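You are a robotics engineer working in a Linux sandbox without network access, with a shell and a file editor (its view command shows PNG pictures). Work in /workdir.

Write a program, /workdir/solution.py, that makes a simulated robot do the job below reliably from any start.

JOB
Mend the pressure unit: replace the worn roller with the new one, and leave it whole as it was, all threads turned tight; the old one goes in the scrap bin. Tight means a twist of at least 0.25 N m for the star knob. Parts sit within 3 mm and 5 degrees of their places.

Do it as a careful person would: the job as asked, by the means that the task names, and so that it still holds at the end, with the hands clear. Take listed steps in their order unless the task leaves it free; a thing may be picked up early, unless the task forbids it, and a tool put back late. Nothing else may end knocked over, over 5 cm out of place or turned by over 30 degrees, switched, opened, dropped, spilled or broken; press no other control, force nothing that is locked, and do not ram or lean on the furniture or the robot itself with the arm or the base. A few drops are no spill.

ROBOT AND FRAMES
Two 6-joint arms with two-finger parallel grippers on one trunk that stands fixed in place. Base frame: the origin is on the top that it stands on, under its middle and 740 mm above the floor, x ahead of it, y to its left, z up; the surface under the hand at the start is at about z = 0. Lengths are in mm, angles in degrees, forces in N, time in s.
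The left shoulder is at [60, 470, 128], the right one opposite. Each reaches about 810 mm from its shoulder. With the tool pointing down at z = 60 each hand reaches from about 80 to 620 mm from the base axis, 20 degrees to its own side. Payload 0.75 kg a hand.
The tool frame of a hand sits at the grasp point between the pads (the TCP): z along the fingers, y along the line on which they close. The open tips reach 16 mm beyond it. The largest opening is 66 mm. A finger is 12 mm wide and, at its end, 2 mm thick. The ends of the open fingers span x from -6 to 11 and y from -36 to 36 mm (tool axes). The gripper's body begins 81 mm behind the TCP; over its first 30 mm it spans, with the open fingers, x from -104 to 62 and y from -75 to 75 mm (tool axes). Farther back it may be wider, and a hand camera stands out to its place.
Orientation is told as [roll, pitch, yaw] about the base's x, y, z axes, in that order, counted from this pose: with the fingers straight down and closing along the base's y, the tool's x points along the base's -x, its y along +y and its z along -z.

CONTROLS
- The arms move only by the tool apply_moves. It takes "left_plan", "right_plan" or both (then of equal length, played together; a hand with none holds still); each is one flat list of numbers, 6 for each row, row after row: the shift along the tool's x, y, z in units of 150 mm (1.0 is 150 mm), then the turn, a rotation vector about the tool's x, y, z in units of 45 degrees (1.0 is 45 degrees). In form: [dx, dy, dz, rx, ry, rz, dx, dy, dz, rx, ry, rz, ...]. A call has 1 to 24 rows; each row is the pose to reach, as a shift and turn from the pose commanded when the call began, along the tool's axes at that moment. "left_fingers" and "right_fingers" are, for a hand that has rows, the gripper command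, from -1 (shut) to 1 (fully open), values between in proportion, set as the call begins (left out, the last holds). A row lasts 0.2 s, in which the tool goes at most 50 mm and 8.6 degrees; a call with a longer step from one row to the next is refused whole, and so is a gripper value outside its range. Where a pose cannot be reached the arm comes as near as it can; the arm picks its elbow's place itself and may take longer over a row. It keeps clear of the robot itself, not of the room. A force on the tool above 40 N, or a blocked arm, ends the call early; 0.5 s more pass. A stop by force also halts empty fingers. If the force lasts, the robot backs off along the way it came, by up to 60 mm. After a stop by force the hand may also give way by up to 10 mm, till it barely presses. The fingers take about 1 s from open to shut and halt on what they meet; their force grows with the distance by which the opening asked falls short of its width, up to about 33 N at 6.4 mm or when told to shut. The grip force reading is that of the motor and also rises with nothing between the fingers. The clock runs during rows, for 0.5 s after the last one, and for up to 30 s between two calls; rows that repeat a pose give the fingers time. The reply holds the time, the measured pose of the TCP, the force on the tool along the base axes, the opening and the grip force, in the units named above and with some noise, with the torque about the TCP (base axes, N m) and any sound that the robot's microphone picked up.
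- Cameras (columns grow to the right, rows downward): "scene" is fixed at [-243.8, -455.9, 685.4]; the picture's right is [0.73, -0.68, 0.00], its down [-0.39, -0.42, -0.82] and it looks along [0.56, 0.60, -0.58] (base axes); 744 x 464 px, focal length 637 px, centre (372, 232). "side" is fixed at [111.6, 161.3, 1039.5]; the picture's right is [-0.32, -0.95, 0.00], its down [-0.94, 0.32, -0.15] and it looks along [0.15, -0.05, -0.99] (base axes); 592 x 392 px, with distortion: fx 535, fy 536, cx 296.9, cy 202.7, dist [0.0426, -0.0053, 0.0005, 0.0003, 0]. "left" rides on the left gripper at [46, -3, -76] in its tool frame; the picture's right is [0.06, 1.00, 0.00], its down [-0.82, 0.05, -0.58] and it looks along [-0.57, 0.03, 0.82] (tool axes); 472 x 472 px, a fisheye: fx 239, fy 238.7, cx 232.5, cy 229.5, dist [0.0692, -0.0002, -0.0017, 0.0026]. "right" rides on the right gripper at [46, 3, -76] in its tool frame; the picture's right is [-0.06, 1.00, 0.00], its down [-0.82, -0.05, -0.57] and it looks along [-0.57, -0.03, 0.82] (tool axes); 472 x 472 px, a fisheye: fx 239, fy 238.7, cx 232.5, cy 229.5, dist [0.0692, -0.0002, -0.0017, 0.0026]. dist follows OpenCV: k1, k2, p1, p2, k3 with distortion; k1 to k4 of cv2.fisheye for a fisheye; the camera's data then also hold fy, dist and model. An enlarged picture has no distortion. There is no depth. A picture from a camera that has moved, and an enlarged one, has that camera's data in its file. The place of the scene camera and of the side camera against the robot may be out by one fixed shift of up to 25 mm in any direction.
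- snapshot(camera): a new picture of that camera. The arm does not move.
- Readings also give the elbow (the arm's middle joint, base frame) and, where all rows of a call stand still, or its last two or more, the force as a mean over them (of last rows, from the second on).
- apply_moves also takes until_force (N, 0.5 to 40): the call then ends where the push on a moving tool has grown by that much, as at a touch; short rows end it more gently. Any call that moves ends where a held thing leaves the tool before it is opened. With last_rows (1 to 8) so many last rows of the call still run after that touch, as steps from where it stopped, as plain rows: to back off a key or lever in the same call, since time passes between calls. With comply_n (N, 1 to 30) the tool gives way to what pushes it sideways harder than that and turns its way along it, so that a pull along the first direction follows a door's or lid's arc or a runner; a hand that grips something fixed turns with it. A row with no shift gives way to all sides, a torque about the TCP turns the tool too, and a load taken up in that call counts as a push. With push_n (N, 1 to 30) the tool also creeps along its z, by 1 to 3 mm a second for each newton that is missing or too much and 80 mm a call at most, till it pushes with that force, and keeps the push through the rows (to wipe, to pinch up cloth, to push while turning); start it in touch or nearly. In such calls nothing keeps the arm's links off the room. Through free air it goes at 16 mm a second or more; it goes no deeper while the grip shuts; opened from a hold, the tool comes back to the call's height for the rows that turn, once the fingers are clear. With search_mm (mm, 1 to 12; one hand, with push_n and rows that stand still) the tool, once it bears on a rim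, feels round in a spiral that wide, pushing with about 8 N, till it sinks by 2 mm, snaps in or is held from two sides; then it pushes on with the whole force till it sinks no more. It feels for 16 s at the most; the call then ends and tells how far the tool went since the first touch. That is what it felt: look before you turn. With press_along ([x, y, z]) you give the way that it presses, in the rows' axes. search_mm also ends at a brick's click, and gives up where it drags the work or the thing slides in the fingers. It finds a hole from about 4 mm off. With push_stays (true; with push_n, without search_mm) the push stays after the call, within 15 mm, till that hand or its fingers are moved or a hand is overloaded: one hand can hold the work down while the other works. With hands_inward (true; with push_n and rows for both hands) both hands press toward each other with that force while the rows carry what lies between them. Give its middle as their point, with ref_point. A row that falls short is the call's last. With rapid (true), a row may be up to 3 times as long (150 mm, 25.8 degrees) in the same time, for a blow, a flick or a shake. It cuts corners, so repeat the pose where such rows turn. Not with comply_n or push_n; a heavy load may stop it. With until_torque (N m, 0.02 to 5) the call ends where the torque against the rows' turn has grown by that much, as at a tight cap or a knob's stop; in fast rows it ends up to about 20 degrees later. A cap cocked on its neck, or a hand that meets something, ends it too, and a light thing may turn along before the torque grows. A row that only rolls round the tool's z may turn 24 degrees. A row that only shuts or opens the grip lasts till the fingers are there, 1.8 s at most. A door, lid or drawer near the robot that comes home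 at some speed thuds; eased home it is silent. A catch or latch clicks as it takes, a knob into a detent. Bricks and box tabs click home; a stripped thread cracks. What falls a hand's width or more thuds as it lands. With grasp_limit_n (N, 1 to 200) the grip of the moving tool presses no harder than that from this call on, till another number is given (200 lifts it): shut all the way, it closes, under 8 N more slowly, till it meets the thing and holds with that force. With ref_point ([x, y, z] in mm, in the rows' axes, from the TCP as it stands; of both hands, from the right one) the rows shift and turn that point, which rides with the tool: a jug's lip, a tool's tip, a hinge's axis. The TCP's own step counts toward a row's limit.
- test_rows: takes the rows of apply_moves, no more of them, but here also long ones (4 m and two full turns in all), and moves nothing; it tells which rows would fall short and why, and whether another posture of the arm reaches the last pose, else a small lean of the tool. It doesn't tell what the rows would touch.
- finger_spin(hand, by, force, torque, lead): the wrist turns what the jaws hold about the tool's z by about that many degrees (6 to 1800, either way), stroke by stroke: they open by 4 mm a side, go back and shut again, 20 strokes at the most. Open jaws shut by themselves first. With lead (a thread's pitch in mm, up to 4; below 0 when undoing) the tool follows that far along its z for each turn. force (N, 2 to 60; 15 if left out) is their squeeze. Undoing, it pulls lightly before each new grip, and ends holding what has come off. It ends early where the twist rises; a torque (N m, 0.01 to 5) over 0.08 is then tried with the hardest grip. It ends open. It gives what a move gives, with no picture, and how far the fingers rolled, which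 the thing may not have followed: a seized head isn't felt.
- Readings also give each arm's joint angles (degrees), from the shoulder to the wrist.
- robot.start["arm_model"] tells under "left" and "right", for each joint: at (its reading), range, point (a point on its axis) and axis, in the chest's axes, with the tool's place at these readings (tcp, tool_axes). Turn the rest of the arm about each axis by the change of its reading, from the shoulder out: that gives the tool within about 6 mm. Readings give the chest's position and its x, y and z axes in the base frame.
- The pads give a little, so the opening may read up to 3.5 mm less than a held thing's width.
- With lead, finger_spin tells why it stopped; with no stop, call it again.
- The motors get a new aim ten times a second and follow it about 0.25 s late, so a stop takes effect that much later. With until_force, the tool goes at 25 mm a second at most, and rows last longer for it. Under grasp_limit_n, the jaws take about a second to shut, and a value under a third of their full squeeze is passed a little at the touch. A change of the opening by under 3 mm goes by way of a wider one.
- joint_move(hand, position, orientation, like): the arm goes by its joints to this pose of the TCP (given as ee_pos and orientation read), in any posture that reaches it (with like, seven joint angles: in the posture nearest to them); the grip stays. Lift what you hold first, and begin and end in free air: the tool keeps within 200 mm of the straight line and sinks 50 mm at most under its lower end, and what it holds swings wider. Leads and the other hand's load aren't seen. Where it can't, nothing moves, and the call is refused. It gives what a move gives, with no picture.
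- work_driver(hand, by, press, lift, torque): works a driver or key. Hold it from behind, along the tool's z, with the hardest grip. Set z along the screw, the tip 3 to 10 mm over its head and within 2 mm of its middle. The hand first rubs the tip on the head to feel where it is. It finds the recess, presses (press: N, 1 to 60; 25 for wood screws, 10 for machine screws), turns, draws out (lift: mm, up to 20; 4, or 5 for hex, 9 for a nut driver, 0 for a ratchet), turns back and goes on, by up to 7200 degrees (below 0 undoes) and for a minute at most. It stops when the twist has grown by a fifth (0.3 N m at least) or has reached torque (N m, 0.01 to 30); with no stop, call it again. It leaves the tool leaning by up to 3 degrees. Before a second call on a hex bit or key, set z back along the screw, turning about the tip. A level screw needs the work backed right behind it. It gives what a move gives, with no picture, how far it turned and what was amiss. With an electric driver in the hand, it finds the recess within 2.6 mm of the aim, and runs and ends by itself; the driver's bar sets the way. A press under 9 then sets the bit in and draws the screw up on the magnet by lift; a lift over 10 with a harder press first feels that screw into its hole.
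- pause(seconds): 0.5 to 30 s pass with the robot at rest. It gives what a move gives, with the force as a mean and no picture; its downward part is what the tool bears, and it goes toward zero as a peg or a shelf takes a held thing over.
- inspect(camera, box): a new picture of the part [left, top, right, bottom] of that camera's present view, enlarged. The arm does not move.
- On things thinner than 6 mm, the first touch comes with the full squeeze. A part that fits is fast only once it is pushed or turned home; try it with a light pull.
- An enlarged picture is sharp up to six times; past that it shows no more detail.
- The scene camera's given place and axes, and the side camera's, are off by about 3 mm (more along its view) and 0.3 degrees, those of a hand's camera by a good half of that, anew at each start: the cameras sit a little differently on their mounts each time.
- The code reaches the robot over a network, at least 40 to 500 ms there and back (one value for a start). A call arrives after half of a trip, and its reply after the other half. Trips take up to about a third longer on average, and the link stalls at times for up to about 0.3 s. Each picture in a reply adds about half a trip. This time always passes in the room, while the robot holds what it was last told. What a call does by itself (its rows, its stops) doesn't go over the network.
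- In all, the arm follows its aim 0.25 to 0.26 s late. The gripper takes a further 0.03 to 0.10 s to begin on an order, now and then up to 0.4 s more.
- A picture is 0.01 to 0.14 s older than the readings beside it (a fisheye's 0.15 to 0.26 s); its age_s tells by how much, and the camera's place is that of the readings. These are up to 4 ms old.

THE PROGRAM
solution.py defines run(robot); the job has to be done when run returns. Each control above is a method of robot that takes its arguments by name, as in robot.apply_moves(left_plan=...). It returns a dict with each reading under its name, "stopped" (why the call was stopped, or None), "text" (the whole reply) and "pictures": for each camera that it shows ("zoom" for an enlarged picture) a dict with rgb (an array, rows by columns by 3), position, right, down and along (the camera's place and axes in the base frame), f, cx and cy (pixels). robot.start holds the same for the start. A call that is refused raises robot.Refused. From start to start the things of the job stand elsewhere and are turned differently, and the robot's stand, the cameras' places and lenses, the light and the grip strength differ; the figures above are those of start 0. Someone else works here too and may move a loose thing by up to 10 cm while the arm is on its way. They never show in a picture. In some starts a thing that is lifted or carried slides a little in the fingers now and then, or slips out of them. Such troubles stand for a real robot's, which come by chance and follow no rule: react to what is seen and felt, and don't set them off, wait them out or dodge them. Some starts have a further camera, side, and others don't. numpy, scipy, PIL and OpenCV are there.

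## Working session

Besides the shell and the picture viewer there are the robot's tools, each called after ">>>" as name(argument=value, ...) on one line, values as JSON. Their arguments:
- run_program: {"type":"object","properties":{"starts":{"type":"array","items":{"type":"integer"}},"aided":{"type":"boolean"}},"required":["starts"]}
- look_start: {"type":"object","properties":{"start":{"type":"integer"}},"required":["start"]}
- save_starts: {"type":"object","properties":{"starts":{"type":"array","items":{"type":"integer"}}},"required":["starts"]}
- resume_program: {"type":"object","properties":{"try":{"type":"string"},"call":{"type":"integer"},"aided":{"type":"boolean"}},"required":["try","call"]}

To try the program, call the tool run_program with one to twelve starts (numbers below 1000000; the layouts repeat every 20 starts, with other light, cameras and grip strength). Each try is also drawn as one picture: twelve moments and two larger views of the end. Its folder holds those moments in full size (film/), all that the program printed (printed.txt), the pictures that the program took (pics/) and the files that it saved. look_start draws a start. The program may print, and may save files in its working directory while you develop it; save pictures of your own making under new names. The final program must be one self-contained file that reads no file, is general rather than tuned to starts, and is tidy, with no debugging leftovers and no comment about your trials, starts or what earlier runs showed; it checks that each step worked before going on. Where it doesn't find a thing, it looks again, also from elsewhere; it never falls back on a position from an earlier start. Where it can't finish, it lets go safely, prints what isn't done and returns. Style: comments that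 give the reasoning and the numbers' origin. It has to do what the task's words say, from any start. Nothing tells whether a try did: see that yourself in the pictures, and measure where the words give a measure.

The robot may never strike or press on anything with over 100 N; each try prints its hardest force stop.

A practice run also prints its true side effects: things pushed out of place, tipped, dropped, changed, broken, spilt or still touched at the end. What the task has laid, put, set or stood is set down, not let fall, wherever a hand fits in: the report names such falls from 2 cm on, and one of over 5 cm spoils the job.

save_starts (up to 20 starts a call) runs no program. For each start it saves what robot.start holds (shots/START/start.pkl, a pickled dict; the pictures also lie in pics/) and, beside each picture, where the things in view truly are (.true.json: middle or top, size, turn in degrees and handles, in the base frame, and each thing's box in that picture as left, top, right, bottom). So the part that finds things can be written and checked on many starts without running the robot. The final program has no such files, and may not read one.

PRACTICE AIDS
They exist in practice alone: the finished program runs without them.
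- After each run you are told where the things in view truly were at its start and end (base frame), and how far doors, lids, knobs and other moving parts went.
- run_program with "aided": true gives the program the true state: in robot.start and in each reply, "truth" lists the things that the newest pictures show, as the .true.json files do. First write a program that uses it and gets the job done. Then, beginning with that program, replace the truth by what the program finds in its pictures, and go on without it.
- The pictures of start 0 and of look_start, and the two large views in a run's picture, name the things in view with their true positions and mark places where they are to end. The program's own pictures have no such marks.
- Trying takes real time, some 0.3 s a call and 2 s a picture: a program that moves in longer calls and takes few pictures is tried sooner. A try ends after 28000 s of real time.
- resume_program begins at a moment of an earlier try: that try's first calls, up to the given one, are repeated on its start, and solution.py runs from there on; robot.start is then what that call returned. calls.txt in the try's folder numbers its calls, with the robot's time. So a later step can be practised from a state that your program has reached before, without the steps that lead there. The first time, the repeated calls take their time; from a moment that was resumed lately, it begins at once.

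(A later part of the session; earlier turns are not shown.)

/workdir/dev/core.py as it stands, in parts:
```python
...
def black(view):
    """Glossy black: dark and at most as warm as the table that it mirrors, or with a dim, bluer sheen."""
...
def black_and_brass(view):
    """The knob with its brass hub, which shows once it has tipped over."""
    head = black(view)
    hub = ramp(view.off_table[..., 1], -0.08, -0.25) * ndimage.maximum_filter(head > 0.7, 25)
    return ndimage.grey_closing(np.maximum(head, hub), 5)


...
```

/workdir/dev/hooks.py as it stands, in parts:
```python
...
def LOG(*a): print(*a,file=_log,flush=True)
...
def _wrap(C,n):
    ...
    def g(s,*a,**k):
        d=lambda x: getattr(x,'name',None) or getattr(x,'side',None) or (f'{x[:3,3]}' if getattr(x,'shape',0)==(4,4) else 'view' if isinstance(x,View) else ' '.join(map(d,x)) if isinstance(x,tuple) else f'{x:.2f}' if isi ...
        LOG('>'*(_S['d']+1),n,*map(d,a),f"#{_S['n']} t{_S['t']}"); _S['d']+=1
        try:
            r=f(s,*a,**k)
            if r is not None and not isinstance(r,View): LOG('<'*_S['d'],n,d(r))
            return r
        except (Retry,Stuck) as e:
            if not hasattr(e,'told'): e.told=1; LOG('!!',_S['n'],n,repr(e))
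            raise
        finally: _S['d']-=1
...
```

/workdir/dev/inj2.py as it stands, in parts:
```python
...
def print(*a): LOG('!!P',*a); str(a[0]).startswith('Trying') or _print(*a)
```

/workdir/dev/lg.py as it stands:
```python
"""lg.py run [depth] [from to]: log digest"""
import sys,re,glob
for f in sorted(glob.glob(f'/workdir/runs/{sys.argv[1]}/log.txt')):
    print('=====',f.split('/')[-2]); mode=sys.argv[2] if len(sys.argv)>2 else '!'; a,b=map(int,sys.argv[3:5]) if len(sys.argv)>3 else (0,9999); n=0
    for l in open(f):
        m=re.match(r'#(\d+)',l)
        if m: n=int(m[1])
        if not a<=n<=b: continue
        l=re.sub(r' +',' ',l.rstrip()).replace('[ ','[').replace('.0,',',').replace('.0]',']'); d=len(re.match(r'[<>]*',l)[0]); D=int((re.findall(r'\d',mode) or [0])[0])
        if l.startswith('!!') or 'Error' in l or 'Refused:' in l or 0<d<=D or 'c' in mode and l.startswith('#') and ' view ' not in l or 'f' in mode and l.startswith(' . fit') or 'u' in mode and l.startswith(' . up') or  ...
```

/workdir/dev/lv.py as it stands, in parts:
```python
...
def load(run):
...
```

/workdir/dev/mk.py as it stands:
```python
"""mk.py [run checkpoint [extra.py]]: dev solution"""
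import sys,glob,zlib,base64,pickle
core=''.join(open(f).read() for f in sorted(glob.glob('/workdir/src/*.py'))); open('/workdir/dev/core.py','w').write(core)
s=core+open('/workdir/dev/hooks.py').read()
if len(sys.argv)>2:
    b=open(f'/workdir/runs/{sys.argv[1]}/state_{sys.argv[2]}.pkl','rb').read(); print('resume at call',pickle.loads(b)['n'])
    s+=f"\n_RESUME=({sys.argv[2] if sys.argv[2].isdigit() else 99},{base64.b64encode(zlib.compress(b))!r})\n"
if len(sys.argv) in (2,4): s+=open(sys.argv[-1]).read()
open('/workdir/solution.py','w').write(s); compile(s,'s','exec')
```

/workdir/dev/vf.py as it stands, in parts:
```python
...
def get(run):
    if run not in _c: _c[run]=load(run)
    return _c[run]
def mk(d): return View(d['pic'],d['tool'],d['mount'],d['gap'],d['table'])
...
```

>>> run_program(starts=[20,23,26,28,29,30], aided=true)

```text
start 20: the program crashed; ended at 0 s after 0 calls; force stops 0; side effects: none; picture: runs/031_start20/film.png
truly, at the start (base frame, mm): steel roller middle [330.0, 195.0, 51.0], turned -90.0 degrees; new roller middle [259.0, -19.0, 23.0], turned -175.0 degrees; bridge plate middle [330.0, 150.0, 79.0], turned -90.0 degrees; star knob middle [330.0, 150.0, 96.0], turned -90.0 degrees; worn roller middle [330.0, 105.0, 51.0], turned -90.0 degrees; scrap bin top [337.0, -182.0, 4.0], turned -108.0 degrees; leaflet middle [543.0, 216.0, 133.0], turned -99.0 degrees; pressure unit base middle [330.0, 150.0, 46.0], turned -90.0 degrees; label roll middle [180.0, 70.0, 20.0], turned -90.0 degrees; scrap bin middle [337.0, -182.0, 25.0], turned -108.0 degrees
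truly, at the end (base frame, mm): steel roller middle [330.0, 195.0, 51.0], turned -90.0 degrees; new roller middle [259.0, -19.0, 23.0], turned -175.0 degrees; bridge plate middle [330.0, 150.0, 79.0], turned -90.0 degrees; star knob middle [330.0, 150.0, 96.0], turned -90.0 degrees; worn roller middle [330.0, 105.0, 51.0], turned -90.0 degrees; scrap bin top [337.0, -182.0, 4.0], turned -108.0 degrees; leaflet middle [543.0, 216.0, 133.0], turned -99.0 degrees; pressure unit base middle [330.0, 150.0, 46.0], turned -90.0 degrees; label roll middle [180.0, 70.0, 20.0], turned -90.0 degrees; scrap bin middle [337.0, -182.0, 25.0], turned -108.0 degrees
Traceback (most recent call last):
  File "solution.py", line 1692, in run
    try: _run(Spy(robot))
         ~~~~^^^^^^^^^^^^
  File "solution.py", line 1723, in _run
    job=Job(robot); job.attempt(job.survey_table); rng=np.random.default_rng(int(robot.start['pictures']['left']['rgb'].sum()))
  File "solution.py", line 1674, in ji
    _S['job']=s; _ji(s,robot)
                 ~~~^^^^^^^^^
  File "solution.py", line 1199, in __init__
    super().__init__(robot)
    ~~~~~~~~~~~~~~~~^^^^^^^
  File "solution.py", line 920, in __init__
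    self.arms = [Arm(robot, side) for side in ("left", "right")]
                 ~~~^^^^^^^^^^^^^
  File "solution.py", line 603, in __init__
    self.take(robot.start)
    ~~~~~~~~~^^^^^^^^^^^^^
  File "solution.py", line 1618, in take
    LOG(f"#{_S['n']} {r['time_s']} {k[0]} {_S.get('call','').replace('apply_moves ','')} -> {s.tool[:3,3]} {rpy(s.tool)} F{np.array(s.force)} Tz {s.twist} gap {s.gap}",*extra)
    ~~~^^^^^^^^^^^^^^^^^^^^^^^^^^^^^^^^^^^^^^^^^^^^^^^^^^^^^^^^^^^^^^^^^^^^^^^^^^^^^^^^^^^^^^^^^^^^^^^^^^^^^^^^^^^^^^^^^^^^^^^^^^^^^^^^^^^^^^^^^^^^^^^^^^^^^^^^^^^^^^^^^^^^^^^^
  File "solution.py", line 1598, in LOG
    def LOG(*a): print(*a,file=_log,flush=True)
                 ~~~~~^^^^^^^^^^^^^^^^^^^^^^^^^
TypeError: print() got an unexpected keyword argument 'file'

During handling of the above exception, another exception occurred:

Traceback (most recent call last):
  File "solution.py", line 1693, in run
    except Exception: LOG('!! CRASH',_tb.format_exc()); print(_tb.format_exc()[-300:])
                      ~~~^^^^^^^^^^^^^^^^^^^^^^^^^^^^^
  File "solution.py", line 1598, in LOG
    def LOG(*a): print(*a,file=_log,flush=True)
                 ~~~~~^^^^^^^^^^^^^^^^^^^^^^^^^
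TypeError: print() got an unexpected keyword argument 'file'

start 23: the program crashed; ended at 0 s after 0 calls; force stops 0; side effects: none; picture: runs/031_start23/film.png
truly, at the start (base frame, mm): steel roller middle [330.0, 195.0, 51.0], turned -90.0 degrees; new roller middle [292.0, -31.0, 23.0], turned 95.0 degrees; bridge plate middle [330.0, 150.0, 79.0], turned -90.0 degrees; star knob middle [330.0, 150.0, 96.0], turned -90.0 degrees; worn roller middle [330.0, 105.0, 51.0], turned -90.0 degrees; scrap bin top [394.0, -154.0, 4.0], turned -91.0 degrees; pressure unit base middle [330.0, 150.0, 46.0], turned -90.0 degrees; label roll middle [180.0, 70.0, 20.0], turned -90.0 degrees; scrap bin middle [394.0, -154.0, 25.0], turned -91.0 degrees; leaflet middle [618.0, 13.0, 133.0], turned -93.0 degrees
truly, at the end (base frame, mm): steel roller middle [330.0, 195.0, 51.0], turned -90.0 degrees; new roller middle [292.0, -31.0, 23.0], turned 95.0 degrees; bridge plate middle [330.0, 150.0, 79.0], turned -90.0 degrees; star knob middle [330.0, 150.0, 96.0], turned -90.0 degrees; worn roller middle [330.0, 105.0, 51.0], turned -90.0 degrees; scrap bin top [394.0, -154.0, 4.0], turned -91.0 degrees; pressure unit base middle [330.0, 150.0, 46.0], turned -90.0 degrees; label roll middle [180.0, 70.0, 20.0], turned -90.0 degrees; scrap bin middle [394.0, -154.0, 25.0], turned -91.0 degrees; leaflet middle [618.0, 13.0, 133.0], turned -93.0 degrees
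Traceback (most recent call last):
  File "solution.py", line 1692, in run
    try: _run(Spy(robot))
         ~~~~^^^^^^^^^^^^
  File "solution.py", line 1723, in _run
    job=Job(robot); job.attempt(job.survey_table); rng=np.random.default_rng(int(robot.start['pictures']['left']['rgb'].sum()))
  File "solution.py", line 1674, in ji
    _S['job']=s; _ji(s,robot)
                 ~~~^^^^^^^^^
  File "solution.py", line 1199, in __init__
    super().__init__(robot)
    ~~~~~~~~~~~~~~~~^^^^^^^
  File "solution.py", line 920, in __init__
    self.arms = [Arm(robot, side) for side in ("left", "right")]
                 ~~~^^^^^^^^^^^^^
  File "solution.py", line 603, in __init__
    self.take(robot.start)
    ~~~~~~~~~^^^^^^^^^^^^^
  File "solution.py", line 1618, in take
    LOG(f"#{_S['n']} {r['time_s']} {k[0]} {_S.get('call','').replace('apply_moves ','')} -> {s.tool[:3,3]} {rpy(s.tool)} F{np.array(s.force)} Tz {s.twist} gap {s.gap}",*extra)
    ~~~^^^^^^^^^^^^^^^^^^^^^^^^^^^^^^^^^^^^^^^^^^^^^^^^^^^^^^^^^^^^^^^^^^^^^^^^^^^^^^^^^^^^^^^^^^^^^^^^^^^^^^^^^^^^^^^^^^^^^^^^^^^^^^^^^^^^^^^^^^^^^^^^^^^^^^^^^^^^^^^^^^^^^^^^
  File "solution.py", line 1598, in LOG
    def LOG(*a): print(*a,file=_log,flush=True)
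                 ~~~~~^^^^^^^^^^^^^^^^^^^^^^^^^
TypeError: print() got an unexpected keyword argument 'file'

During handling of the above exception, another exception occurred:

Traceback (most recent call last):
  File "solution.py", line 1693, in run
    except Exception: LOG('!! CRASH',_tb.format_exc()); print(_tb.format_exc()[-300:])
                      ~~~^^^^^^^^^^^^^^^^^^^^^^^^^^^^^
  File "solution.py", line 1598, in LOG
    def LOG(*a): print(*a,file=_log,flush=True)
                 ~~~~~^^^^^^^^^^^^^^^^^^^^^^^^^
TypeError: print() got an unexpected keyword argument 'file'

start 26: the program crashed; ended at 0 s after 0 calls; force stops 0; side effects: none; picture: runs/031_start26/film.png
truly, at the start (base frame, mm): steel roller middle [280.0, 145.0, 51.0], turned -90.0 degrees; new roller middle [333.0, -56.0, 23.0], turned 66.0 degrees; bridge plate middle [280.0, 100.0, 79.0], turned -90.0 degrees; star knob middle [280.0, 100.0, 96.0], turned -90.0 degrees; worn roller middle [280.0, 55.0, 51.0], turned -90.0 degrees; scrap bin top [164.0, -189.0, 4.0], turned -96.0 degrees; pressure unit base middle [280.0, 100.0, 46.0], turned -90.0 degrees; scrap bin middle [164.0, -189.0, 25.0], turned -96.0 degrees; leaflet middle [584.0, 180.0, 133.0], turned -96.0 degrees; label roll middle [130.0, 20.0, 20.0], turned -90.0 degrees
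truly, at the end (base frame, mm): steel roller middle [280.0, 145.0, 51.0], turned -90.0 degrees; new roller middle [333.0, -56.0, 23.0], turned 66.0 degrees; bridge plate middle [280.0, 100.0, 79.0], turned -90.0 degrees; star knob middle [280.0, 100.0, 96.0], turned -90.0 degrees; worn roller middle [280.0, 55.0, 51.0], turned -90.0 degrees; scrap bin top [164.0, -189.0, 4.0], turned -96.0 degrees; pressure unit base middle [280.0, 100.0, 46.0], turned -90.0 degrees; scrap bin middle [164.0, -189.0, 25.0], turned -96.0 degrees; leaflet middle [584.0, 180.0, 133.0], turned -96.0 degrees; label roll middle [130.0, 20.0, 20.0], turned -90.0 degrees
Traceback (most recent call last):
  File "solution.py", line 1692, in run
    try: _run(Spy(robot))
         ~~~~^^^^^^^^^^^^
  File "solution.py", line 1723, in _run
    job=Job(robot); job.attempt(job.survey_table); rng=np.random.default_rng(int(robot.start['pictures']['left']['rgb'].sum()))
  File "solution.py", line 1674, in ji
    _S['job']=s; _ji(s,robot)
                 ~~~^^^^^^^^^
  File "solution.py", line 1199, in __init__
    super().__init__(robot)
    ~~~~~~~~~~~~~~~~^^^^^^^
  File "solution.py", line 920, in __init__
    self.arms = [Arm(robot, side) for side in ("left", "right")]
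                 ~~~^^^^^^^^^^^^^
  File "solution.py", line 603, in __init__
    self.take(robot.start)
    ~~~~~~~~~^^^^^^^^^^^^^
  File "solution.py", line 1618, in take
    LOG(f"#{_S['n']} {r['time_s']} {k[0]} {_S.get('call','').replace('apply_moves ','')} -> {s.tool[:3,3]} {rpy(s.tool)} F{np.array(s.force)} Tz {s.twist} gap {s.gap}",*extra)
    ~~~^^^^^^^^^^^^^^^^^^^^^^^^^^^^^^^^^^^^^^^^^^^^^^^^^^^^^^^^^^^^^^^^^^^^^^^^^^^^^^^^^^^^^^^^^^^^^^^^^^^^^^^^^^^^^^^^^^^^^^^^^^^^^^^^^^^^^^^^^^^^^^^^^^^^^^^^^^^^^^^^^^^^^^^^
  File "solution.py", line 1598, in LOG
    def LOG(*a): print(*a,file=_log,flush=True)
                 ~~~~~^^^^^^^^^^^^^^^^^^^^^^^^^
TypeError: print() got an unexpected keyword argument 'file'

During handling of the above exception, another exception occurred:

Traceback (most recent call last):
  File "solution.py", line 1693, in run
    except Exception: LOG('!! CRASH',_tb.format_exc()); print(_tb.format_exc()[-300:])
                      ~~~^^^^^^^^^^^^^^^^^^^^^^^^^^^^^
  File "solution.py", line 1598, in LOG
    def LOG(*a): print(*a,file=_log,flush=True)
                 ~~~~~^^^^^^^^^^^^^^^^^^^^^^^^^
TypeError: print() got an unexpected keyword argument 'file'

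start 28: the program crashed; ended at 0 s after 0 calls; force stops 0; side effects: none; picture: runs/031_start28/film.png
truly, at the start (base frame, mm): steel roller middle [280.0, 145.0, 51.0], turned -90.0 degrees; new roller middle [332.0, -65.0, 23.0], turned -98.0 degrees; bridge plate middle [280.0, 100.0, 79.0], turned -90.0 degrees; star knob middle [280.0, 100.0, 96.0], turned -90.0 degrees; worn roller middle [280.0, 55.0, 51.0], turned -90.0 degrees; scrap bin top [353.0, -259.0, 4.0], turned -92.0 degrees; scrap bin middle [353.0, -259.0, 25.0], turned -92.0 degrees; pressure unit base middle [280.0, 100.0, 46.0], turned -90.0 degrees; label roll middle [130.0, 20.0, 20.0], turned -90.0 degrees; leaflet middle [556.0, 58.0, 133.0], turned -81.0 degrees
truly, at the end (base frame, mm): steel roller middle [280.0, 145.0, 51.0], turned -90.0 degrees; new roller middle [332.0, -65.0, 23.0], turned -98.0 degrees; bridge plate middle [280.0, 100.0, 79.0], turned -90.0 degrees; star knob middle [280.0, 100.0, 96.0], turned -90.0 degrees; worn roller middle [280.0, 55.0, 51.0], turned -90.0 degrees; scrap bin top [353.0, -259.0, 4.0], turned -92.0 degrees; scrap bin middle [353.0, -259.0, 25.0], turned -92.0 degrees; pressure unit base middle [280.0, 100.0, 46.0], turned -90.0 degrees; label roll middle [130.0, 20.0, 20.0], turned -90.0 degrees; leaflet middle [556.0, 58.0, 133.0], turned -81.0 degrees
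Traceback (most recent call last):
  File "solution.py", line 1692, in run
    try: _run(Spy(robot))
         ~~~~^^^^^^^^^^^^
  File "solution.py", line 1723, in _run
    job=Job(robot); job.attempt(job.survey_table); rng=np.random.default_rng(int(robot.start['pictures']['left']['rgb'].sum()))
  File "solution.py", line 1674, in ji
    _S['job']=s; _ji(s,robot)
                 ~~~^^^^^^^^^
  File "solution.py", line 1199, in __init__
    super().__init__(robot)
    ~~~~~~~~~~~~~~~~^^^^^^^
  File "solution.py", line 920, in __init__
    self.arms = [Arm(robot, side) for side in ("left", "right")]
                 ~~~^^^^^^^^^^^^^
  File "solution.py", line 603, in __init__
    self.take(robot.start)
    ~~~~~~~~~^^^^^^^^^^^^^
  File "solution.py", line 1618, in take
    LOG(f"#{_S['n']} {r['time_s']} {k[0]} {_S.get('call','').replace('apply_moves ','')} -> {s.tool[:3,3]} {rpy(s.tool)} F{np.array(s.force)} Tz {s.twist} gap {s.gap}",*extra)
    ~~~^^^^^^^^^^^^^^^^^^^^^^^^^^^^^^^^^^^^^^^^^^^^^^^^^^^^^^^^^^^^^^^^^^^^^^^^^^^^^^^^^^^^^^^^^^^^^^^^^^^^^^^^^^^^^^^^^^^^^^^^^^^^^^^^^^^^^^^^^^^^^^^^^^^^^^^^^^^^^^^^^^^^^^^^
  File "solution.py", line 1598, in LOG
    def LOG(*a): print(*a,file=_log,flush=True)
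                 ~~~~~^^^^^^^^^^^^^^^^^^^^^^^^^
TypeError: print() got an unexpected keyword argument 'file'

During handling of the above exception, another exception occurred:

Traceback (most recent call last):
  File "solution.py", line 1693, in run
    except Exception: LOG('!! CRASH',_tb.format_exc()); print(_tb.format_exc()[-300:])
                      ~~~^^^^^^^^^^^^^^^^^^^^^^^^^^^^^
  File "solution.py", line 1598, in LOG
    def LOG(*a): print(*a,file=_log,flush=True)
                 ~~~~~^^^^^^^^^^^^^^^^^^^^^^^^^
TypeError: print() got an unexpected keyword argument 'file'

start 29: the program crashed; ended at 0 s after 0 calls; force stops 0; side effects: none; picture: runs/031_start29/film.png
truly, at the start (base frame, mm): steel roller middle [330.0, 195.0, 51.0], turned -90.0 degrees; new roller middle [338.0, -33.0, 23.0], turned 38.0 degrees; bridge plate middle [330.0, 150.0, 79.0], turned -90.0 degrees; star knob middle [330.0, 150.0, 96.0], turned -90.0 degrees; worn roller middle [330.0, 105.0, 51.0], turned -90.0 degrees; scrap bin top [321.0, -193.0, 4.0], turned -100.0 degrees; scrap bin middle [321.0, -193.0, 25.0], turned -100.0 degrees; pressure unit base middle [330.0, 150.0, 46.0], turned -90.0 degrees; leaflet middle [547.0, 36.0, 133.0], turned -90.0 degrees; label roll middle [180.0, 70.0, 20.0], turned -90.0 degrees
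truly, at the end (base frame, mm): steel roller middle [330.0, 195.0, 51.0], turned -90.0 degrees; new roller middle [338.0, -33.0, 23.0], turned 38.0 degrees; bridge plate middle [330.0, 150.0, 79.0], turned -90.0 degrees; star knob middle [330.0, 150.0, 96.0], turned -90.0 degrees; worn roller middle [330.0, 105.0, 51.0], turned -90.0 degrees; scrap bin top [321.0, -193.0, 4.0], turned -100.0 degrees; scrap bin middle [321.0, -193.0, 25.0], turned -100.0 degrees; pressure unit base middle [330.0, 150.0, 46.0], turned -90.0 degrees; leaflet middle [547.0, 36.0, 133.0], turned -90.0 degrees; label roll middle [180.0, 70.0, 20.0], turned -90.0 degrees
Traceback (most recent call last):
  File "solution.py", line 1692, in run
    try: _run(Spy(robot))
         ~~~~^^^^^^^^^^^^
  File "solution.py", line 1723, in _run
    job=Job(robot); job.attempt(job.survey_table); rng=np.random.default_rng(int(robot.start['pictures']['left']['rgb'].sum()))
  File "solution.py", line 1674, in ji
    _S['job']=s; _ji(s,robot)
                 ~~~^^^^^^^^^
  File "solution.py", line 1199, in __init__
    super().__init__(robot)
    ~~~~~~~~~~~~~~~~^^^^^^^
  File "solution.py", line 920, in __init__
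    self.arms = [Arm(robot, side) for side in ("left", "right")]
                 ~~~^^^^^^^^^^^^^
  File "solution.py", line 603, in __init__
    self.take(robot.start)
    ~~~~~~~~~^^^^^^^^^^^^^
  File "solution.py", line 1618, in take
    LOG(f"#{_S['n']} {r['time_s']} {k[0]} {_S.get('call','').replace('apply_moves ','')} -> {s.tool[:3,3]} {rpy(s.tool)} F{np.array(s.force)} Tz {s.twist} gap {s.gap}",*extra)
    ~~~^^^^^^^^^^^^^^^^^^^^^^^^^^^^^^^^^^^^^^^^^^^^^^^^^^^^^^^^^^^^^^^^^^^^^^^^^^^^^^^^^^^^^^^^^^^^^^^^^^^^^^^^^^^^^^^^^^^^^^^^^^^^^^^^^^^^^^^^^^^^^^^^^^^^^^^^^^^^^^^^^^^^^^^^
  File "solution.py", line 1598, in LOG
    def LOG(*a): print(*a,file=_log,flush=True)
                 ~~~~~^^^^^^^^^^^^^^^^^^^^^^^^^
TypeError: print() got an unexpected keyword argument 'file'

During handling of the above exception, another exception occurred:

Traceback (most recent call last):
  File "solution.py", line 1693, in run
    except Exception: LOG('!! CRASH',_tb.format_exc()); print(_tb.format_exc()[-300:])
                      ~~~^^^^^^^^^^^^^^^^^^^^^^^^^^^^^
  File "solution.py", line 1598, in LOG
    def LOG(*a): print(*a,file=_log,flush=True)
                 ~~~~~^^^^^^^^^^^^^^^^^^^^^^^^^
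TypeError: print() got an unexpected keyword argument 'file'

start 30: the program crashed; ended at 0 s after 0 calls; force stops 0; side effects: none; picture: runs/031_start30/film.png
truly, at the start (base frame, mm): steel roller middle [330.0, 195.0, 51.0], turned -90.0 degrees; new roller middle [195.0, -24.0, 23.0], turned -74.0 degrees; bridge plate middle [330.0, 150.0, 79.0], turned -90.0 degrees; star knob middle [330.0, 150.0, 96.0], turned -90.0 degrees; worn roller middle [330.0, 105.0, 51.0], turned -90.0 degrees; scrap bin top [437.0, -189.0, 4.0], turned -104.0 degrees; pressure unit base middle [330.0, 150.0, 46.0], turned -90.0 degrees; scrap bin middle [437.0, -189.0, 25.0], turned -104.0 degrees; leaflet middle [551.0, 153.0, 133.0], turned -102.0 degrees; label roll middle [180.0, 70.0, 20.0], turned -90.0 degrees
truly, at the end (base frame, mm): steel roller middle [330.0, 195.0, 51.0], turned -90.0 degrees; new roller middle [195.0, -24.0, 23.0], turned -74.0 degrees; bridge plate middle [330.0, 150.0, 79.0], turned -90.0 degrees; star knob middle [330.0, 150.0, 96.0], turned -90.0 degrees; worn roller middle [330.0, 105.0, 51.0], turned -90.0 degrees; scrap bin top [437.0, -189.0, 4.0], turned -104.0 degrees; pressure unit base middle [330.0, 150.0, 46.0], turned -90.0 degrees; scrap bin middle [437.0, -189.0, 25.0], turned -104.0 degrees; leaflet middle [551.0, 153.0, 133.0], turned -102.0 degrees; label roll middle [180.0, 70.0, 20.0], turned -90.0 degrees
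Traceback (most recent call last):
  File "solution.py", line 1692, in run
    try: _run(Spy(robot))
         ~~~~^^^^^^^^^^^^
  File "solution.py", line 1723, in _run
    job=Job(robot); job.attempt(job.survey_table); rng=np.random.default_rng(int(robot.start['pictures']['left']['rgb'].sum()))
  File "solution.py", line 1674, in ji
    _S['job']=s; _ji(s,robot)
                 ~~~^^^^^^^^^
  File "solution.py", line 1199, in __init__
    super().__init__(robot)
    ~~~~~~~~~~~~~~~~^^^^^^^
  File "solution.py", line 920, in __init__
    self.arms = [Arm(robot, side) for side in ("left", "right")]
                 ~~~^^^^^^^^^^^^^
  File "solution.py", line 603, in __init__
    self.take(robot.start)
    ~~~~~~~~~^^^^^^^^^^^^^
  File "solution.py", line 1618, in take
    LOG(f"#{_S['n']} {r['time_s']} {k[0]} {_S.get('call','').replace('apply_moves ','')} -> {s.tool[:3,3]} {rpy(s.tool)} F{np.array(s.force)} Tz {s.twist} gap {s.gap}",*extra)
    ~~~^^^^^^^^^^^^^^^^^^^^^^^^^^^^^^^^^^^^^^^^^^^^^^^^^^^^^^^^^^^^^^^^^^^^^^^^^^^^^^^^^^^^^^^^^^^^^^^^^^^^^^^^^^^^^^^^^^^^^^^^^^^^^^^^^^^^^^^^^^^^^^^^^^^^^^^^^^^^^^^^^^^^^^^^
  File "solution.py", line 1598, in LOG
    def LOG(*a): print(*a,file=_log,flush=True)
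                 ~~~~~^^^^^^^^^^^^^^^^^^^^^^^^^
TypeError: print() got an unexpected keyword argument 'file'

During handling of the above exception, another exception occurred:

Traceback (most recent call last):
  File "solution.py", line 1693, in run
    except Exception: LOG('!! CRASH',_tb.format_exc()); print(_tb.format_exc()[-300:])
                      ~~~^^^^^^^^^^^^^^^^^^^^^^^^^^^^^
  File "solution.py", line 1598, in LOG
    def LOG(*a): print(*a,file=_log,flush=True)
                 ~~~~~^^^^^^^^^^^^^^^^^^^^^^^^^
TypeError: print() got an unexpected keyword argument 'file'
```

```bash
cd /workdir; sed -i "s/^def LOG(\*a): print(\*a,file=_log,flush=True)/def LOG(*a,print=print): print(*a,file=_log,flush=True)/" dev/hooks.py
python3 - <<'EOF'
s=open('/workdir/dev/hooks.py').read()
s=s.replace("        except (Retry,Stuck) as e:\n            if not hasattr(e,'told'): e.told=1; LOG('!!',_S['n'],n,repr(e))","        except Exception as e:\n            if not hasattr(e,'told'): e.told=1; LOG('!!',_S['n'],n,repr(e),'' if isinstance(e,(Retry,Stuck)) else _tb.format_exc())")
open('/workdir/dev/hooks.py','w').write(s)
EOF
cat >> dev/mk.py <<'EOF'
import os,runpy,io,contextlib; os.makedirs('/tmp/smoke',exist_ok=True); os.chdir('/tmp/smoke')
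class Fake:
    start=pickle.load(open('/workdir/shots/0/start.pkl','rb')); Refused=KeyError
    def __getattr__(s,n): sys.stdout=sys.__stdout__; print('smoke ok'); sys.stdout.flush(); os._exit(0)
Fake.start.setdefault('truth',[]); runpy.run_path('/workdir/solution.py')['run'](Fake()); print('SMOKE FAILED')
EOF
python3 dev/mk.py dev/inj2.py; rm -rf runs/031_*/views.pkl
```

```text
smoke ok
```

>>> run_program(starts=[23,26], aided=true)

```text
start 23: the program ran to its end; ended at 926 s after 507 calls; force stops 0; side effects: none; picture: runs/032_start23/film.png
truly, at the start (base frame, mm): steel roller middle [330.0, 195.0, 51.0], turned -90.0 degrees; new roller middle [292.0, -31.0, 23.0], turned 95.0 degrees; bridge plate middle [330.0, 150.0, 79.0], turned -90.0 degrees; star knob middle [330.0, 150.0, 96.0], turned -90.0 degrees; worn roller middle [330.0, 105.0, 51.0], turned -90.0 degrees; scrap bin top [394.0, -154.0, 4.0], turned -91.0 degrees; pressure unit base middle [330.0, 150.0, 46.0], turned -90.0 degrees; label roll middle [180.0, 70.0, 20.0], turned -90.0 degrees; scrap bin middle [394.0, -154.0, 25.0], turned -91.0 degrees; leaflet middle [618.0, 13.0, 133.0], turned -93.0 degrees
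truly, at the end (base frame, mm): steel roller middle [330.0, 195.0, 51.0], turned -90.0 degrees; new roller middle [292.0, -31.0, 23.0], turned 95.0 degrees; bridge plate middle [463.0, 315.0, 5.0], turned -79.0 degrees; star knob middle [117.0, 62.0, 13.0], turned 80.0 degrees; worn roller middle [124.0, 128.0, 28.0], turned 116.0 degrees; scrap bin top [394.0, -154.0, 4.0], turned -91.0 degrees; label roll middle [179.0, 68.0, 20.0], turned -88.0 degrees; pressure unit base middle [330.0, 150.0, 46.0], turned -90.0 degrees; scrap bin middle [394.0, -154.0, 25.0], turned -91.0 degrees
knob v17 [  71 -211   13] tilt 180
  FAILED v17-45 the star knob is nowhere to be seen
plate v48 [-23 107   5] tilt 180
plate v53 [-21  97   5] tilt 180
plate v58 [-28  74   5] tilt 180
plate v69 [ 33 109   5] tilt 0
worn v80 [ 20 161  28] tilt 90
worn v98 [  7 -98  28] tilt 90
  ~~~~~~~~~^^^^^^^^^^^^^^^^^^^^^^^
  File "solution.py", line 699, in play
    self.send(aims + aims[-1:] * hold)
    ~~~~~~~~~^^^^^^^^^^^^^^^^^^^^^^^^^
  File "solution.py", line 678, in send
    raise Retry(f"the {self.part.name} has slipped out")
<run_path>.Retry: the worn roller has slipped out

calls 507 t 925.8 cpu 38

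start 26: the program ran to its end; ended at 776 s after 480 calls; force stops 2, the hardest at 46 N; side effects: none; picture: runs/032_start26/film.png
truly, at the start (base frame, mm): steel roller middle [280.0, 145.0, 51.0], turned -90.0 degrees; new roller middle [333.0, -56.0, 23.0], turned 66.0 degrees; bridge plate middle [280.0, 100.0, 79.0], turned -90.0 degrees; star knob middle [280.0, 100.0, 96.0], turned -90.0 degrees; worn roller middle [280.0, 55.0, 51.0], turned -90.0 degrees; scrap bin top [164.0, -189.0, 4.0], turned -96.0 degrees; pressure unit base middle [280.0, 100.0, 46.0], turned -90.0 degrees; scrap bin middle [164.0, -189.0, 25.0], turned -96.0 degrees; leaflet middle [584.0, 180.0, 133.0], turned -96.0 degrees; label roll middle [130.0, 20.0, 20.0], turned -90.0 degrees
truly, at the end (base frame, mm): steel roller middle [280.0, 145.0, 51.0], turned -90.0 degrees; new roller middle [333.0, -56.0, 23.0], turned 66.0 degrees; bridge plate middle [205.0, 136.0, 5.0], turned -87.0 degrees; star knob middle [276.0, -105.0, 13.0], turned 140.0 degrees; worn roller middle [305.0, 30.0, 55.0], turned 0.0 degrees; scrap bin top [164.0, -189.0, 4.0], turned -96.0 degrees; scrap bin middle [164.0, -189.0, 25.0], turned -96.0 degrees; pressure unit base middle [280.0, 100.0, 46.0], turned -90.0 degrees; leaflet middle [584.0, 180.0, 133.0], turned -96.0 degrees; label roll middle [130.0, 20.0, 20.0], turned -90.0 degrees; glue slug middle [630.0, -380.0, 25.0], turned -90.0 degrees
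knob v22 [-35 130  13] tilt 180
knob v43 [209   1  13] tilt 180
  FAILED v43-59 a step went wrong eight times
plate v62 [-29 -78   5] tilt 180
  FAILED v62-66 the bridge plate lies where no hand can take it
worn v69 [73 23 55] tilt 83
  FAILED v69-99 the worn roller is nowhere to be seen
calls 480 t 776.4 cpu 50
```

```bash
cd /workdir; python3 dev/lg.py '032*' ! | cut -c1-120 | grep -v "Trying again"; python3 dev/vf.py 032_start23:18,19 032_start26:46,47,63,71 032_start23:99,100
```

```text
===== 032_start23
!! INJECT 86
!!P knob v17 [71 -211 13] tilt 180
!! 159 find Stuck('the star knob is nowhere to be seen')
!!P FAILED v17-45 the star knob is nowhere to be seen
!! INJECT 173
!!P plate v48 [-23 107 5] tilt 180
!! INJECT 197
!!P plate v53 [-21 97 5] tilt 180
!! INJECT 221
!!P plate v58 [-28 74 5] tilt 180
!! INJECT 286
!!P plate v69 [33 109 5] tilt 0
!! 343 push Retry('the worn roller has slipped out')
!! 344 stopped in row 1 (left hand): the held thing left the tool; the commanded pose is now the measured one
!! 344 let_go Retry('a move was stopped (stopped in row 1 (left hand): the held thing left the tool; the commanded pose 
!! INJECT 374
!!P worn v80 [20 161 28] tilt 90
!! INJECT 463
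!!P worn v98 [7 -98 28] tilt 90
!! 488 stopped in row 6 (left hand): the held thing left the tool; the commanded pose is now the measured one
!! 488 look_past_load Retry('the worn roller has slipped out')
!! 507 stopped in row 6 (left hand): the held thing left the tool; the commanded pose is now the measured one
!! CRASH Traceback (most recent call last):
!!P ~~~~~~~~~^^^^^^^^^^^^^^^^^^^^^^^
!!P calls 507 t 925.8 cpu 38
===== 032_start26
!! INJECT 102
!!P knob v22 [-35 130 13] tilt 180
!! INJECT 227
!!P knob v43 [209 1 13] tilt 180
!! 242 take Retry('the star knob has moved')
!! 251 take Retry('the star knob is gone')
!! 260 take Retry('the star knob is gone')
!! 269 take Retry('the star knob is gone')
!! 278 take Retry('the star knob is gone')
!! 287 take Retry('the star knob is gone')
!! 296 take Retry('the star knob is gone')
!! 305 take Retry('the star knob is gone')
!! 305 attempt Stuck('a step went wrong eight times')
!!P FAILED v43-59 a step went wrong eight times
!! INJECT 321
!!P plate v62 [-29 -78 5] tilt 180
!! 343 stops so far: 1, the hardest at 46 N stopped in row 3 (left hand): the force on the tool passed its limit at 46 N
!! 343 settle Retry('a move was stopped (stopped in row 3 (left hand): the force on the tool passed its limit at 46 N (t
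!! 356 stops so far: 2, the hardest at 46 N stopped in row 9 (left hand): the force on the tool passed its limit at 40 N
!! 356 take Retry('a move was stopped (stopped in row 9 (left hand): the force on the tool passed its limit at 40 N (the
!! 361 fetch Stuck('the bridge plate lies where no hand can take it')
!!P FAILED v62-66 the bridge plate lies where no hand can take it
!! INJECT 387
!!P worn v69 [73 23 55] tilt 83
!! 479 find Stuck('the worn roller is nowhere to be seen')
!!P FAILED v69-99 the worn roller is nowhere to be seen
!!P calls 480 t 776.4 cpu 50
```

View /workdir/view/a.png

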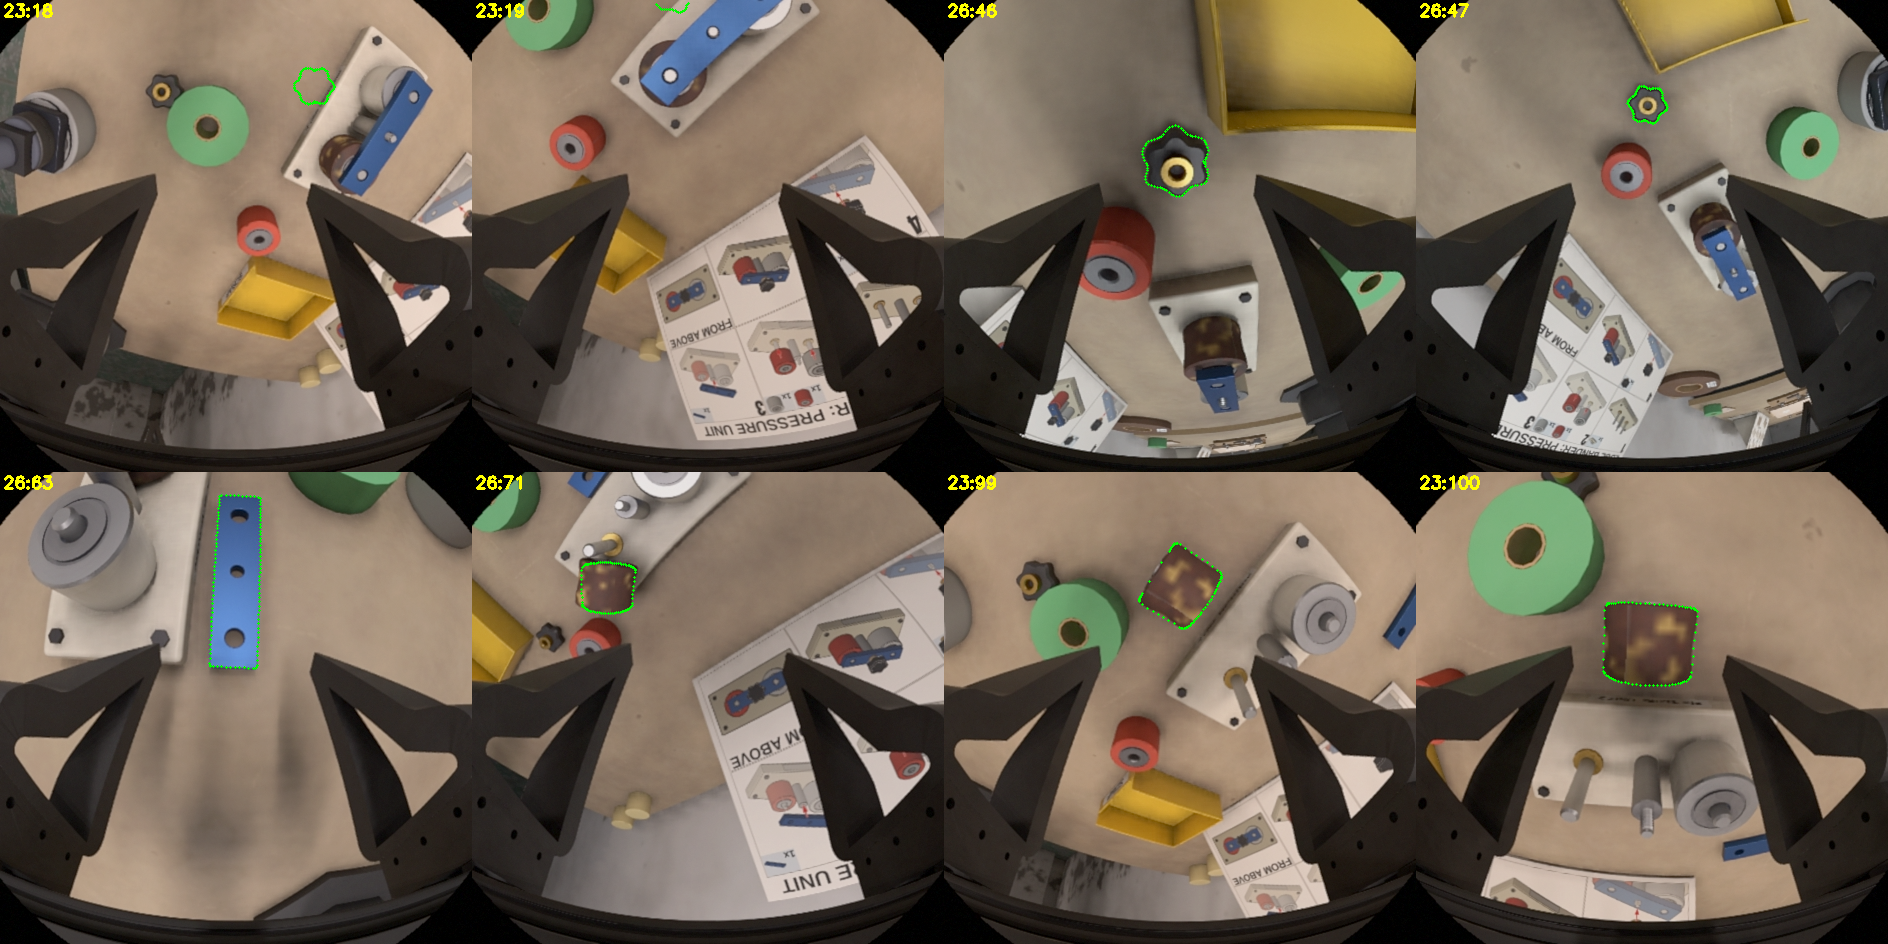

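```bash
cd /workdir; python3 dev/lg.py 032_start26 f 243 251 | cut -c1-150 | head -14; echo; python3 dev/lg.py 032_start26 c 330 343 | cut -c1-110; python3 dev/lg.py 032_start23 ct 476 489 | cut -c1-120; python3 dev/vf.py 032_start26:49,65 032_start23:102,103
```

```text
===== 032_start26
 . fit v 45 star knob 1.00 [-0.6 -3.0 -2.3 0.1 -0.1 -0] [278.2 -101.0 10.2] z[-0.1 -0.1 57.3] yaw 138.0 in hand [24.4 -0.2 199.4] true ([276, -105, 13
 . fit v 46 star knob 0.55 [0.4 0.7 -1.9 -0.0 0.0 0.1] [278.6 -100.2 8.2] z[-0.1 -0.1 57.3] yaw 138.1 in hand [-1.1 -0.9 68.1] true ([276, -105, 13], 
 . fit v 46 star knob 0.44 [-9.2 -3.2 0.1 -0.0 0.1 -25.4] [278.1 -102.6 12.6] z[0.1 0.0 57.3] yaw 19.6 in hand [1.3 -0.9 63.8] true ([276, -105, 13], 
 . fit v 46 star knob 0.46 [-9.1 -3.4 -0.1 -0.0 0.1 4.3] [278.1 -102.5 12.4] z[0.1 0.0 57.3] yaw 19.3 in hand [1.1 -0.8 63.9] true ([276, -105, 13], 1
 . fit v 46 star knob 0.38 [-9.1 -3.5 -0.1 -0.0 0.1 -10.4] [278.2 -102.5 12.4] z[0.1 -0.0 57.3] yaw 19.6 in hand [1.2 -0.9 64] true ([276, -105, 13], 
 . fit v 46 star knob 0.42 [-10.1 -2.8 -0.7 0.0 0.1 12.9] [276.5 -99.8 14.3] z[20.6 -38.8 36.8] yaw 27.9 in hand [-1.1 1.3 62] true ([276, -105, 13], 
 . fit v 46 star knob 0.45 [-10.4 -2.4 -1.3 0.0 0.0 26.7] [276.8 -99.4 13.7] z[19.8 -39.2 36.8] yaw 26.7 in hand [-1.6 1.0 62.6] true ([276, -105, 13]
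 . fit v 46 star knob 0.39 [-9.5 -3.7 0.3 0.0 0.0 -2.4] [279.4 -101.2 15.3] z[-32.3 -29.7 36.8] yaw -47.4 in hand [-0.3 -1.8 61.1] true ([276, -105, 1
!! 251 take Retry('the star knob is gone')
!!P Trying again, as the star knob is gone.

===== 032_start26
#330 491.2 l joint_move {position: [255.57, 146.69, 225.02], orientation: [0.4, -0.04, 92.88]} -> [256.7 145.5
#331 496.6 l {plan: 24} -> [267.0 125.4 210.5] [0.1 0.0 -58.9] F[-4.4 9.5 -4.2] Tz 0.01 gap 65.8
#332 497.4 l {plan: 1} -> [267.0 125.2 210.6] [0.1 0.0 -58.9] F[-4.9 9.2 -3.7] Tz 0.01 gap 65.8
#334 503.2 l {plan: 24} -> [205.0 212.7 124.4] [0.5 30.3 90.6] F[4.5 -5.8 2.7] Tz -0.13 gap 65.8
#335 504.0 l {plan: 1} -> [204.9 212.9 124.2] [0.5 30.3 90.7] F[4.5 -6.0 1] Tz -0.13 gap 65.8
#336 505.5 l {plan: 5} -> [204.2 212.8 69.6] [0.5 29.9 90.9] F[2.9 0.0 5.3] Tz -0.17 gap 65.8
#338 506.8 l {plan: 3} -> [204.2 214.8 46.1] [0.6 29.7 91.7] F[2.2 -1.5 4.1] Tz -0.17 gap 65.8
#339 508.0 l {plan: 2, fingers: 0.27} -> [203.5 214.4 45.7] [0.7 30.0 91.4] F[2.2 -0.7 4] Tz -0.17 gap 41.5
#340 510.8 l {plan: 11} -> [202.3 195.2 20.7] [0.9 30.7 91.9] F[-14.8 23.0 21.4] Tz 0.61 gap 39.8
#342 512.5 l {plan: 5} -> [202.0 194.5 19.6] [0.3 31.4 91.3] F[-12.4 16.9 29.2] Tz 0.58 gap 39.3
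#343 513.6 l {plan: 3} -> [201.2 194.5 19.3] [0.3 31.1 91.1] F[-3.9 4.0 5.1] Tz 0.45 gap 40.6 stops so far: 1,
!! 343 stops so far: 1, the hardest at 46 N stopped in row 3 (left hand): the force on the tool passed its lim
!! 343 settle Retry('a move was stopped (stopped in row 3 (left hand): the force on the tool passed its limit 
!!P Trying again, as a move was stopped (stopped in row 3 (left hand): the force on the tool passed its limit 
===== 032_start23
#477 876.0 l {plan: 12} -> [251.4 147.6 120.4] [0.1 15.4 -0.6] F[-1.1 1.1 0.7] Tz -0.02 gap 65.8
#478 877.5 l {plan: 3} -> [252.2 146.9 92.3] [-0.4 15.2 -0.7] F[0.8 -1.7 3.7] Tz 0.01 gap 65.8
#480 879.5 l {plan: 3} -> [254.3 147.1 72.6] [-0.3 15.0 -0.8] F[0.8 -1.2 4.1] Tz -0.02 gap 65.8
#481 880.7 l {plan: 2, fingers: 1.0} -> [254.2 147.4 72.2] [-0.3 15.1 -0.8] F[0.3 -1.6 3.7] Tz 0.0 gap 65.8
#482 883.8 l {plan: 11} -> [245.2 146.3 38.4] [-0.3 15.4 -0.6] F[2.0 -1.3 3.7] Tz -0.03 gap 65.8
#484 885.6 l {plan: 2} -> [244.3 147.9 34.6] [0.3 15.8 -0.7] F[-3.7 4.3 2.2] Tz 0.09 gap 65.8
#485 887.1 l {plan: 2, fingers: -1.0} -> [243.9 147.5 34.6] [0.2 15.9 -0.7] F[-1.2 1.3 5.9] Tz 0.0 gap 55.4
 TRUTH worn roller [238, 147, 57] 91.0 90
#486 889.4 l {plan: 7} -> [245.2 147.8 63.8] [0.5 15.7 -0.7] F[0.7 -1.0 -10] Tz 0.07 gap 55.4
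 TRUTH worn roller [238, 147, 58] 91.0 90
 TRUTH worn roller [173, 150, 23] -154.0 180
 TRUTH label roll [179, 68, 20] -88.0 0
#488 893.3 l {plan: 6} -> [245.7 147.5 144.6] [0.1 15.3 -0.5] F[0.8 -0.8 0.4] Tz -0.01 gap 0.0 stopped in row 6 (left ha
!! 488 stopped in row 6 (left hand): the held thing left the tool; the commanded pose is now the measured one
!! 488 look_past_load Retry('the worn roller has slipped out')
!!P Trying again, as the worn roller has slipped out.
#489 894.5 l {plan: 1} -> [245.3 147.8 145.1] [0.2 15.4 -0.5] F[0.8 0.7 -3.2] Tz 0.0 gap 0.0
```

View /workdir/view/a.png

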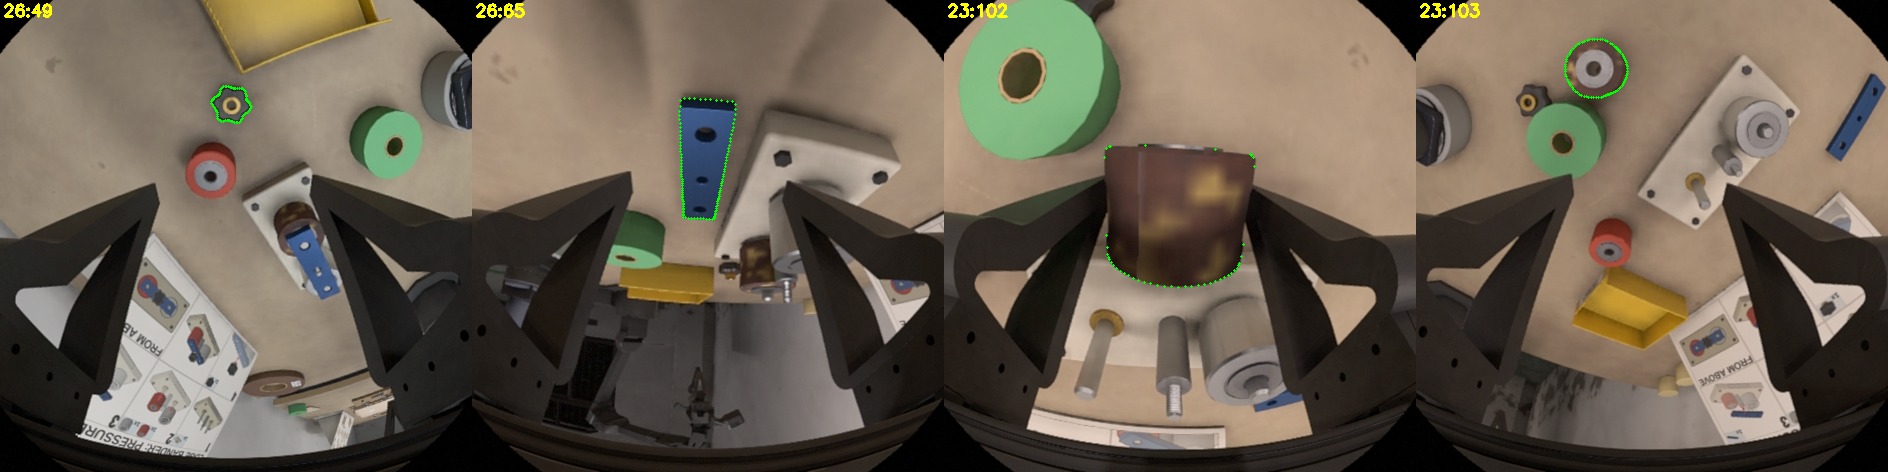

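```bash
cd /workdir; cat dev/ts.py | head -40; cat > /tmp/d.py <<'EOF'
import sys; sys.path.insert(0,'/workdir/dev')
from vf import *
ims=[]
for run,i,c in (('032_start23',18,(165,92)),('032_start26',46,(232,160)),('032_start26',45,(232,104))):
    v=mk(get(run)[i]); h=60
    for im in (v.rgb,black(v)[...,None]*[255]*np.ones(3),black_and_brass(v)[...,None]*255*np.ones(3)):
        ims.append(cv2.resize(im[c[1]-h:c[1]+h,c[0]-h:c[0]+h].astype(np.uint8),(200,200)))
cv2.imwrite('/workdir/view/a.png',np.hstack(ims)[...,::-1])
EOF
python3 /tmp/d.py
```

```text
"""ts.py runglob stride [names]: search replay"""
from vf import *
import glob, collections
from multiprocessing import Pool
def work(r):
    run=r.split('/')[-1]; V=load(run); out=[]
    for i,d in list(enumerate(V))[::int(sys.argv[2])]:
        if d['gap']<60: continue
        v=mk(d); TP={n:upright(t[0],t[0][2],t[1]) for n,t in d['truth'].items() if n in parts}
        for n,T in TP.items():
            if len(sys.argv)>3 and n.split()[0] not in sys.argv[3:]: continue
            p=parts[n]
            if T[2,3]>30: continue
            vis=p.outline(v,T)[2] if norm(T[:2,3]-v.camera[:2,3])<300 else 0
            if vis<.5 and i%3: continue
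            others=sum(parts[o].cover(v,d['poses'][o]) for o in ('star knob','worn roller','new roller') if o!=n and d['poses'][o] is not None)
            F=p.search(v,others); dist=norm(T[:3,3]-v.camera[:3,3]); steep=(v.camera[2,3]-T[2,3])/dist
            if F is None: k='miss' if vis>.9 and steep>.6 else None
            elif norm(F[:2,3]-T[:2,3])>25: k='FALSE'
            elif lean_of(F)>20 or (n=='star knob' and F[2,2]<0): k='POSE'
            else: k='ok'
            if k: out.append((n,k,f'{run}:{i}'))
    return out
R=sum(Pool(2).map(work,sorted(glob.glob('/workdir/runs/'+sys.argv[1]))),[])
G=collections.defaultdict(list)
for n,k,w in R: G[n,k].append(w.replace('_start','/'))
for k in sorted(G): print(k,len(G[k]),'' if k[1]=='ok' else ' '.join(G[k][:14]))
```

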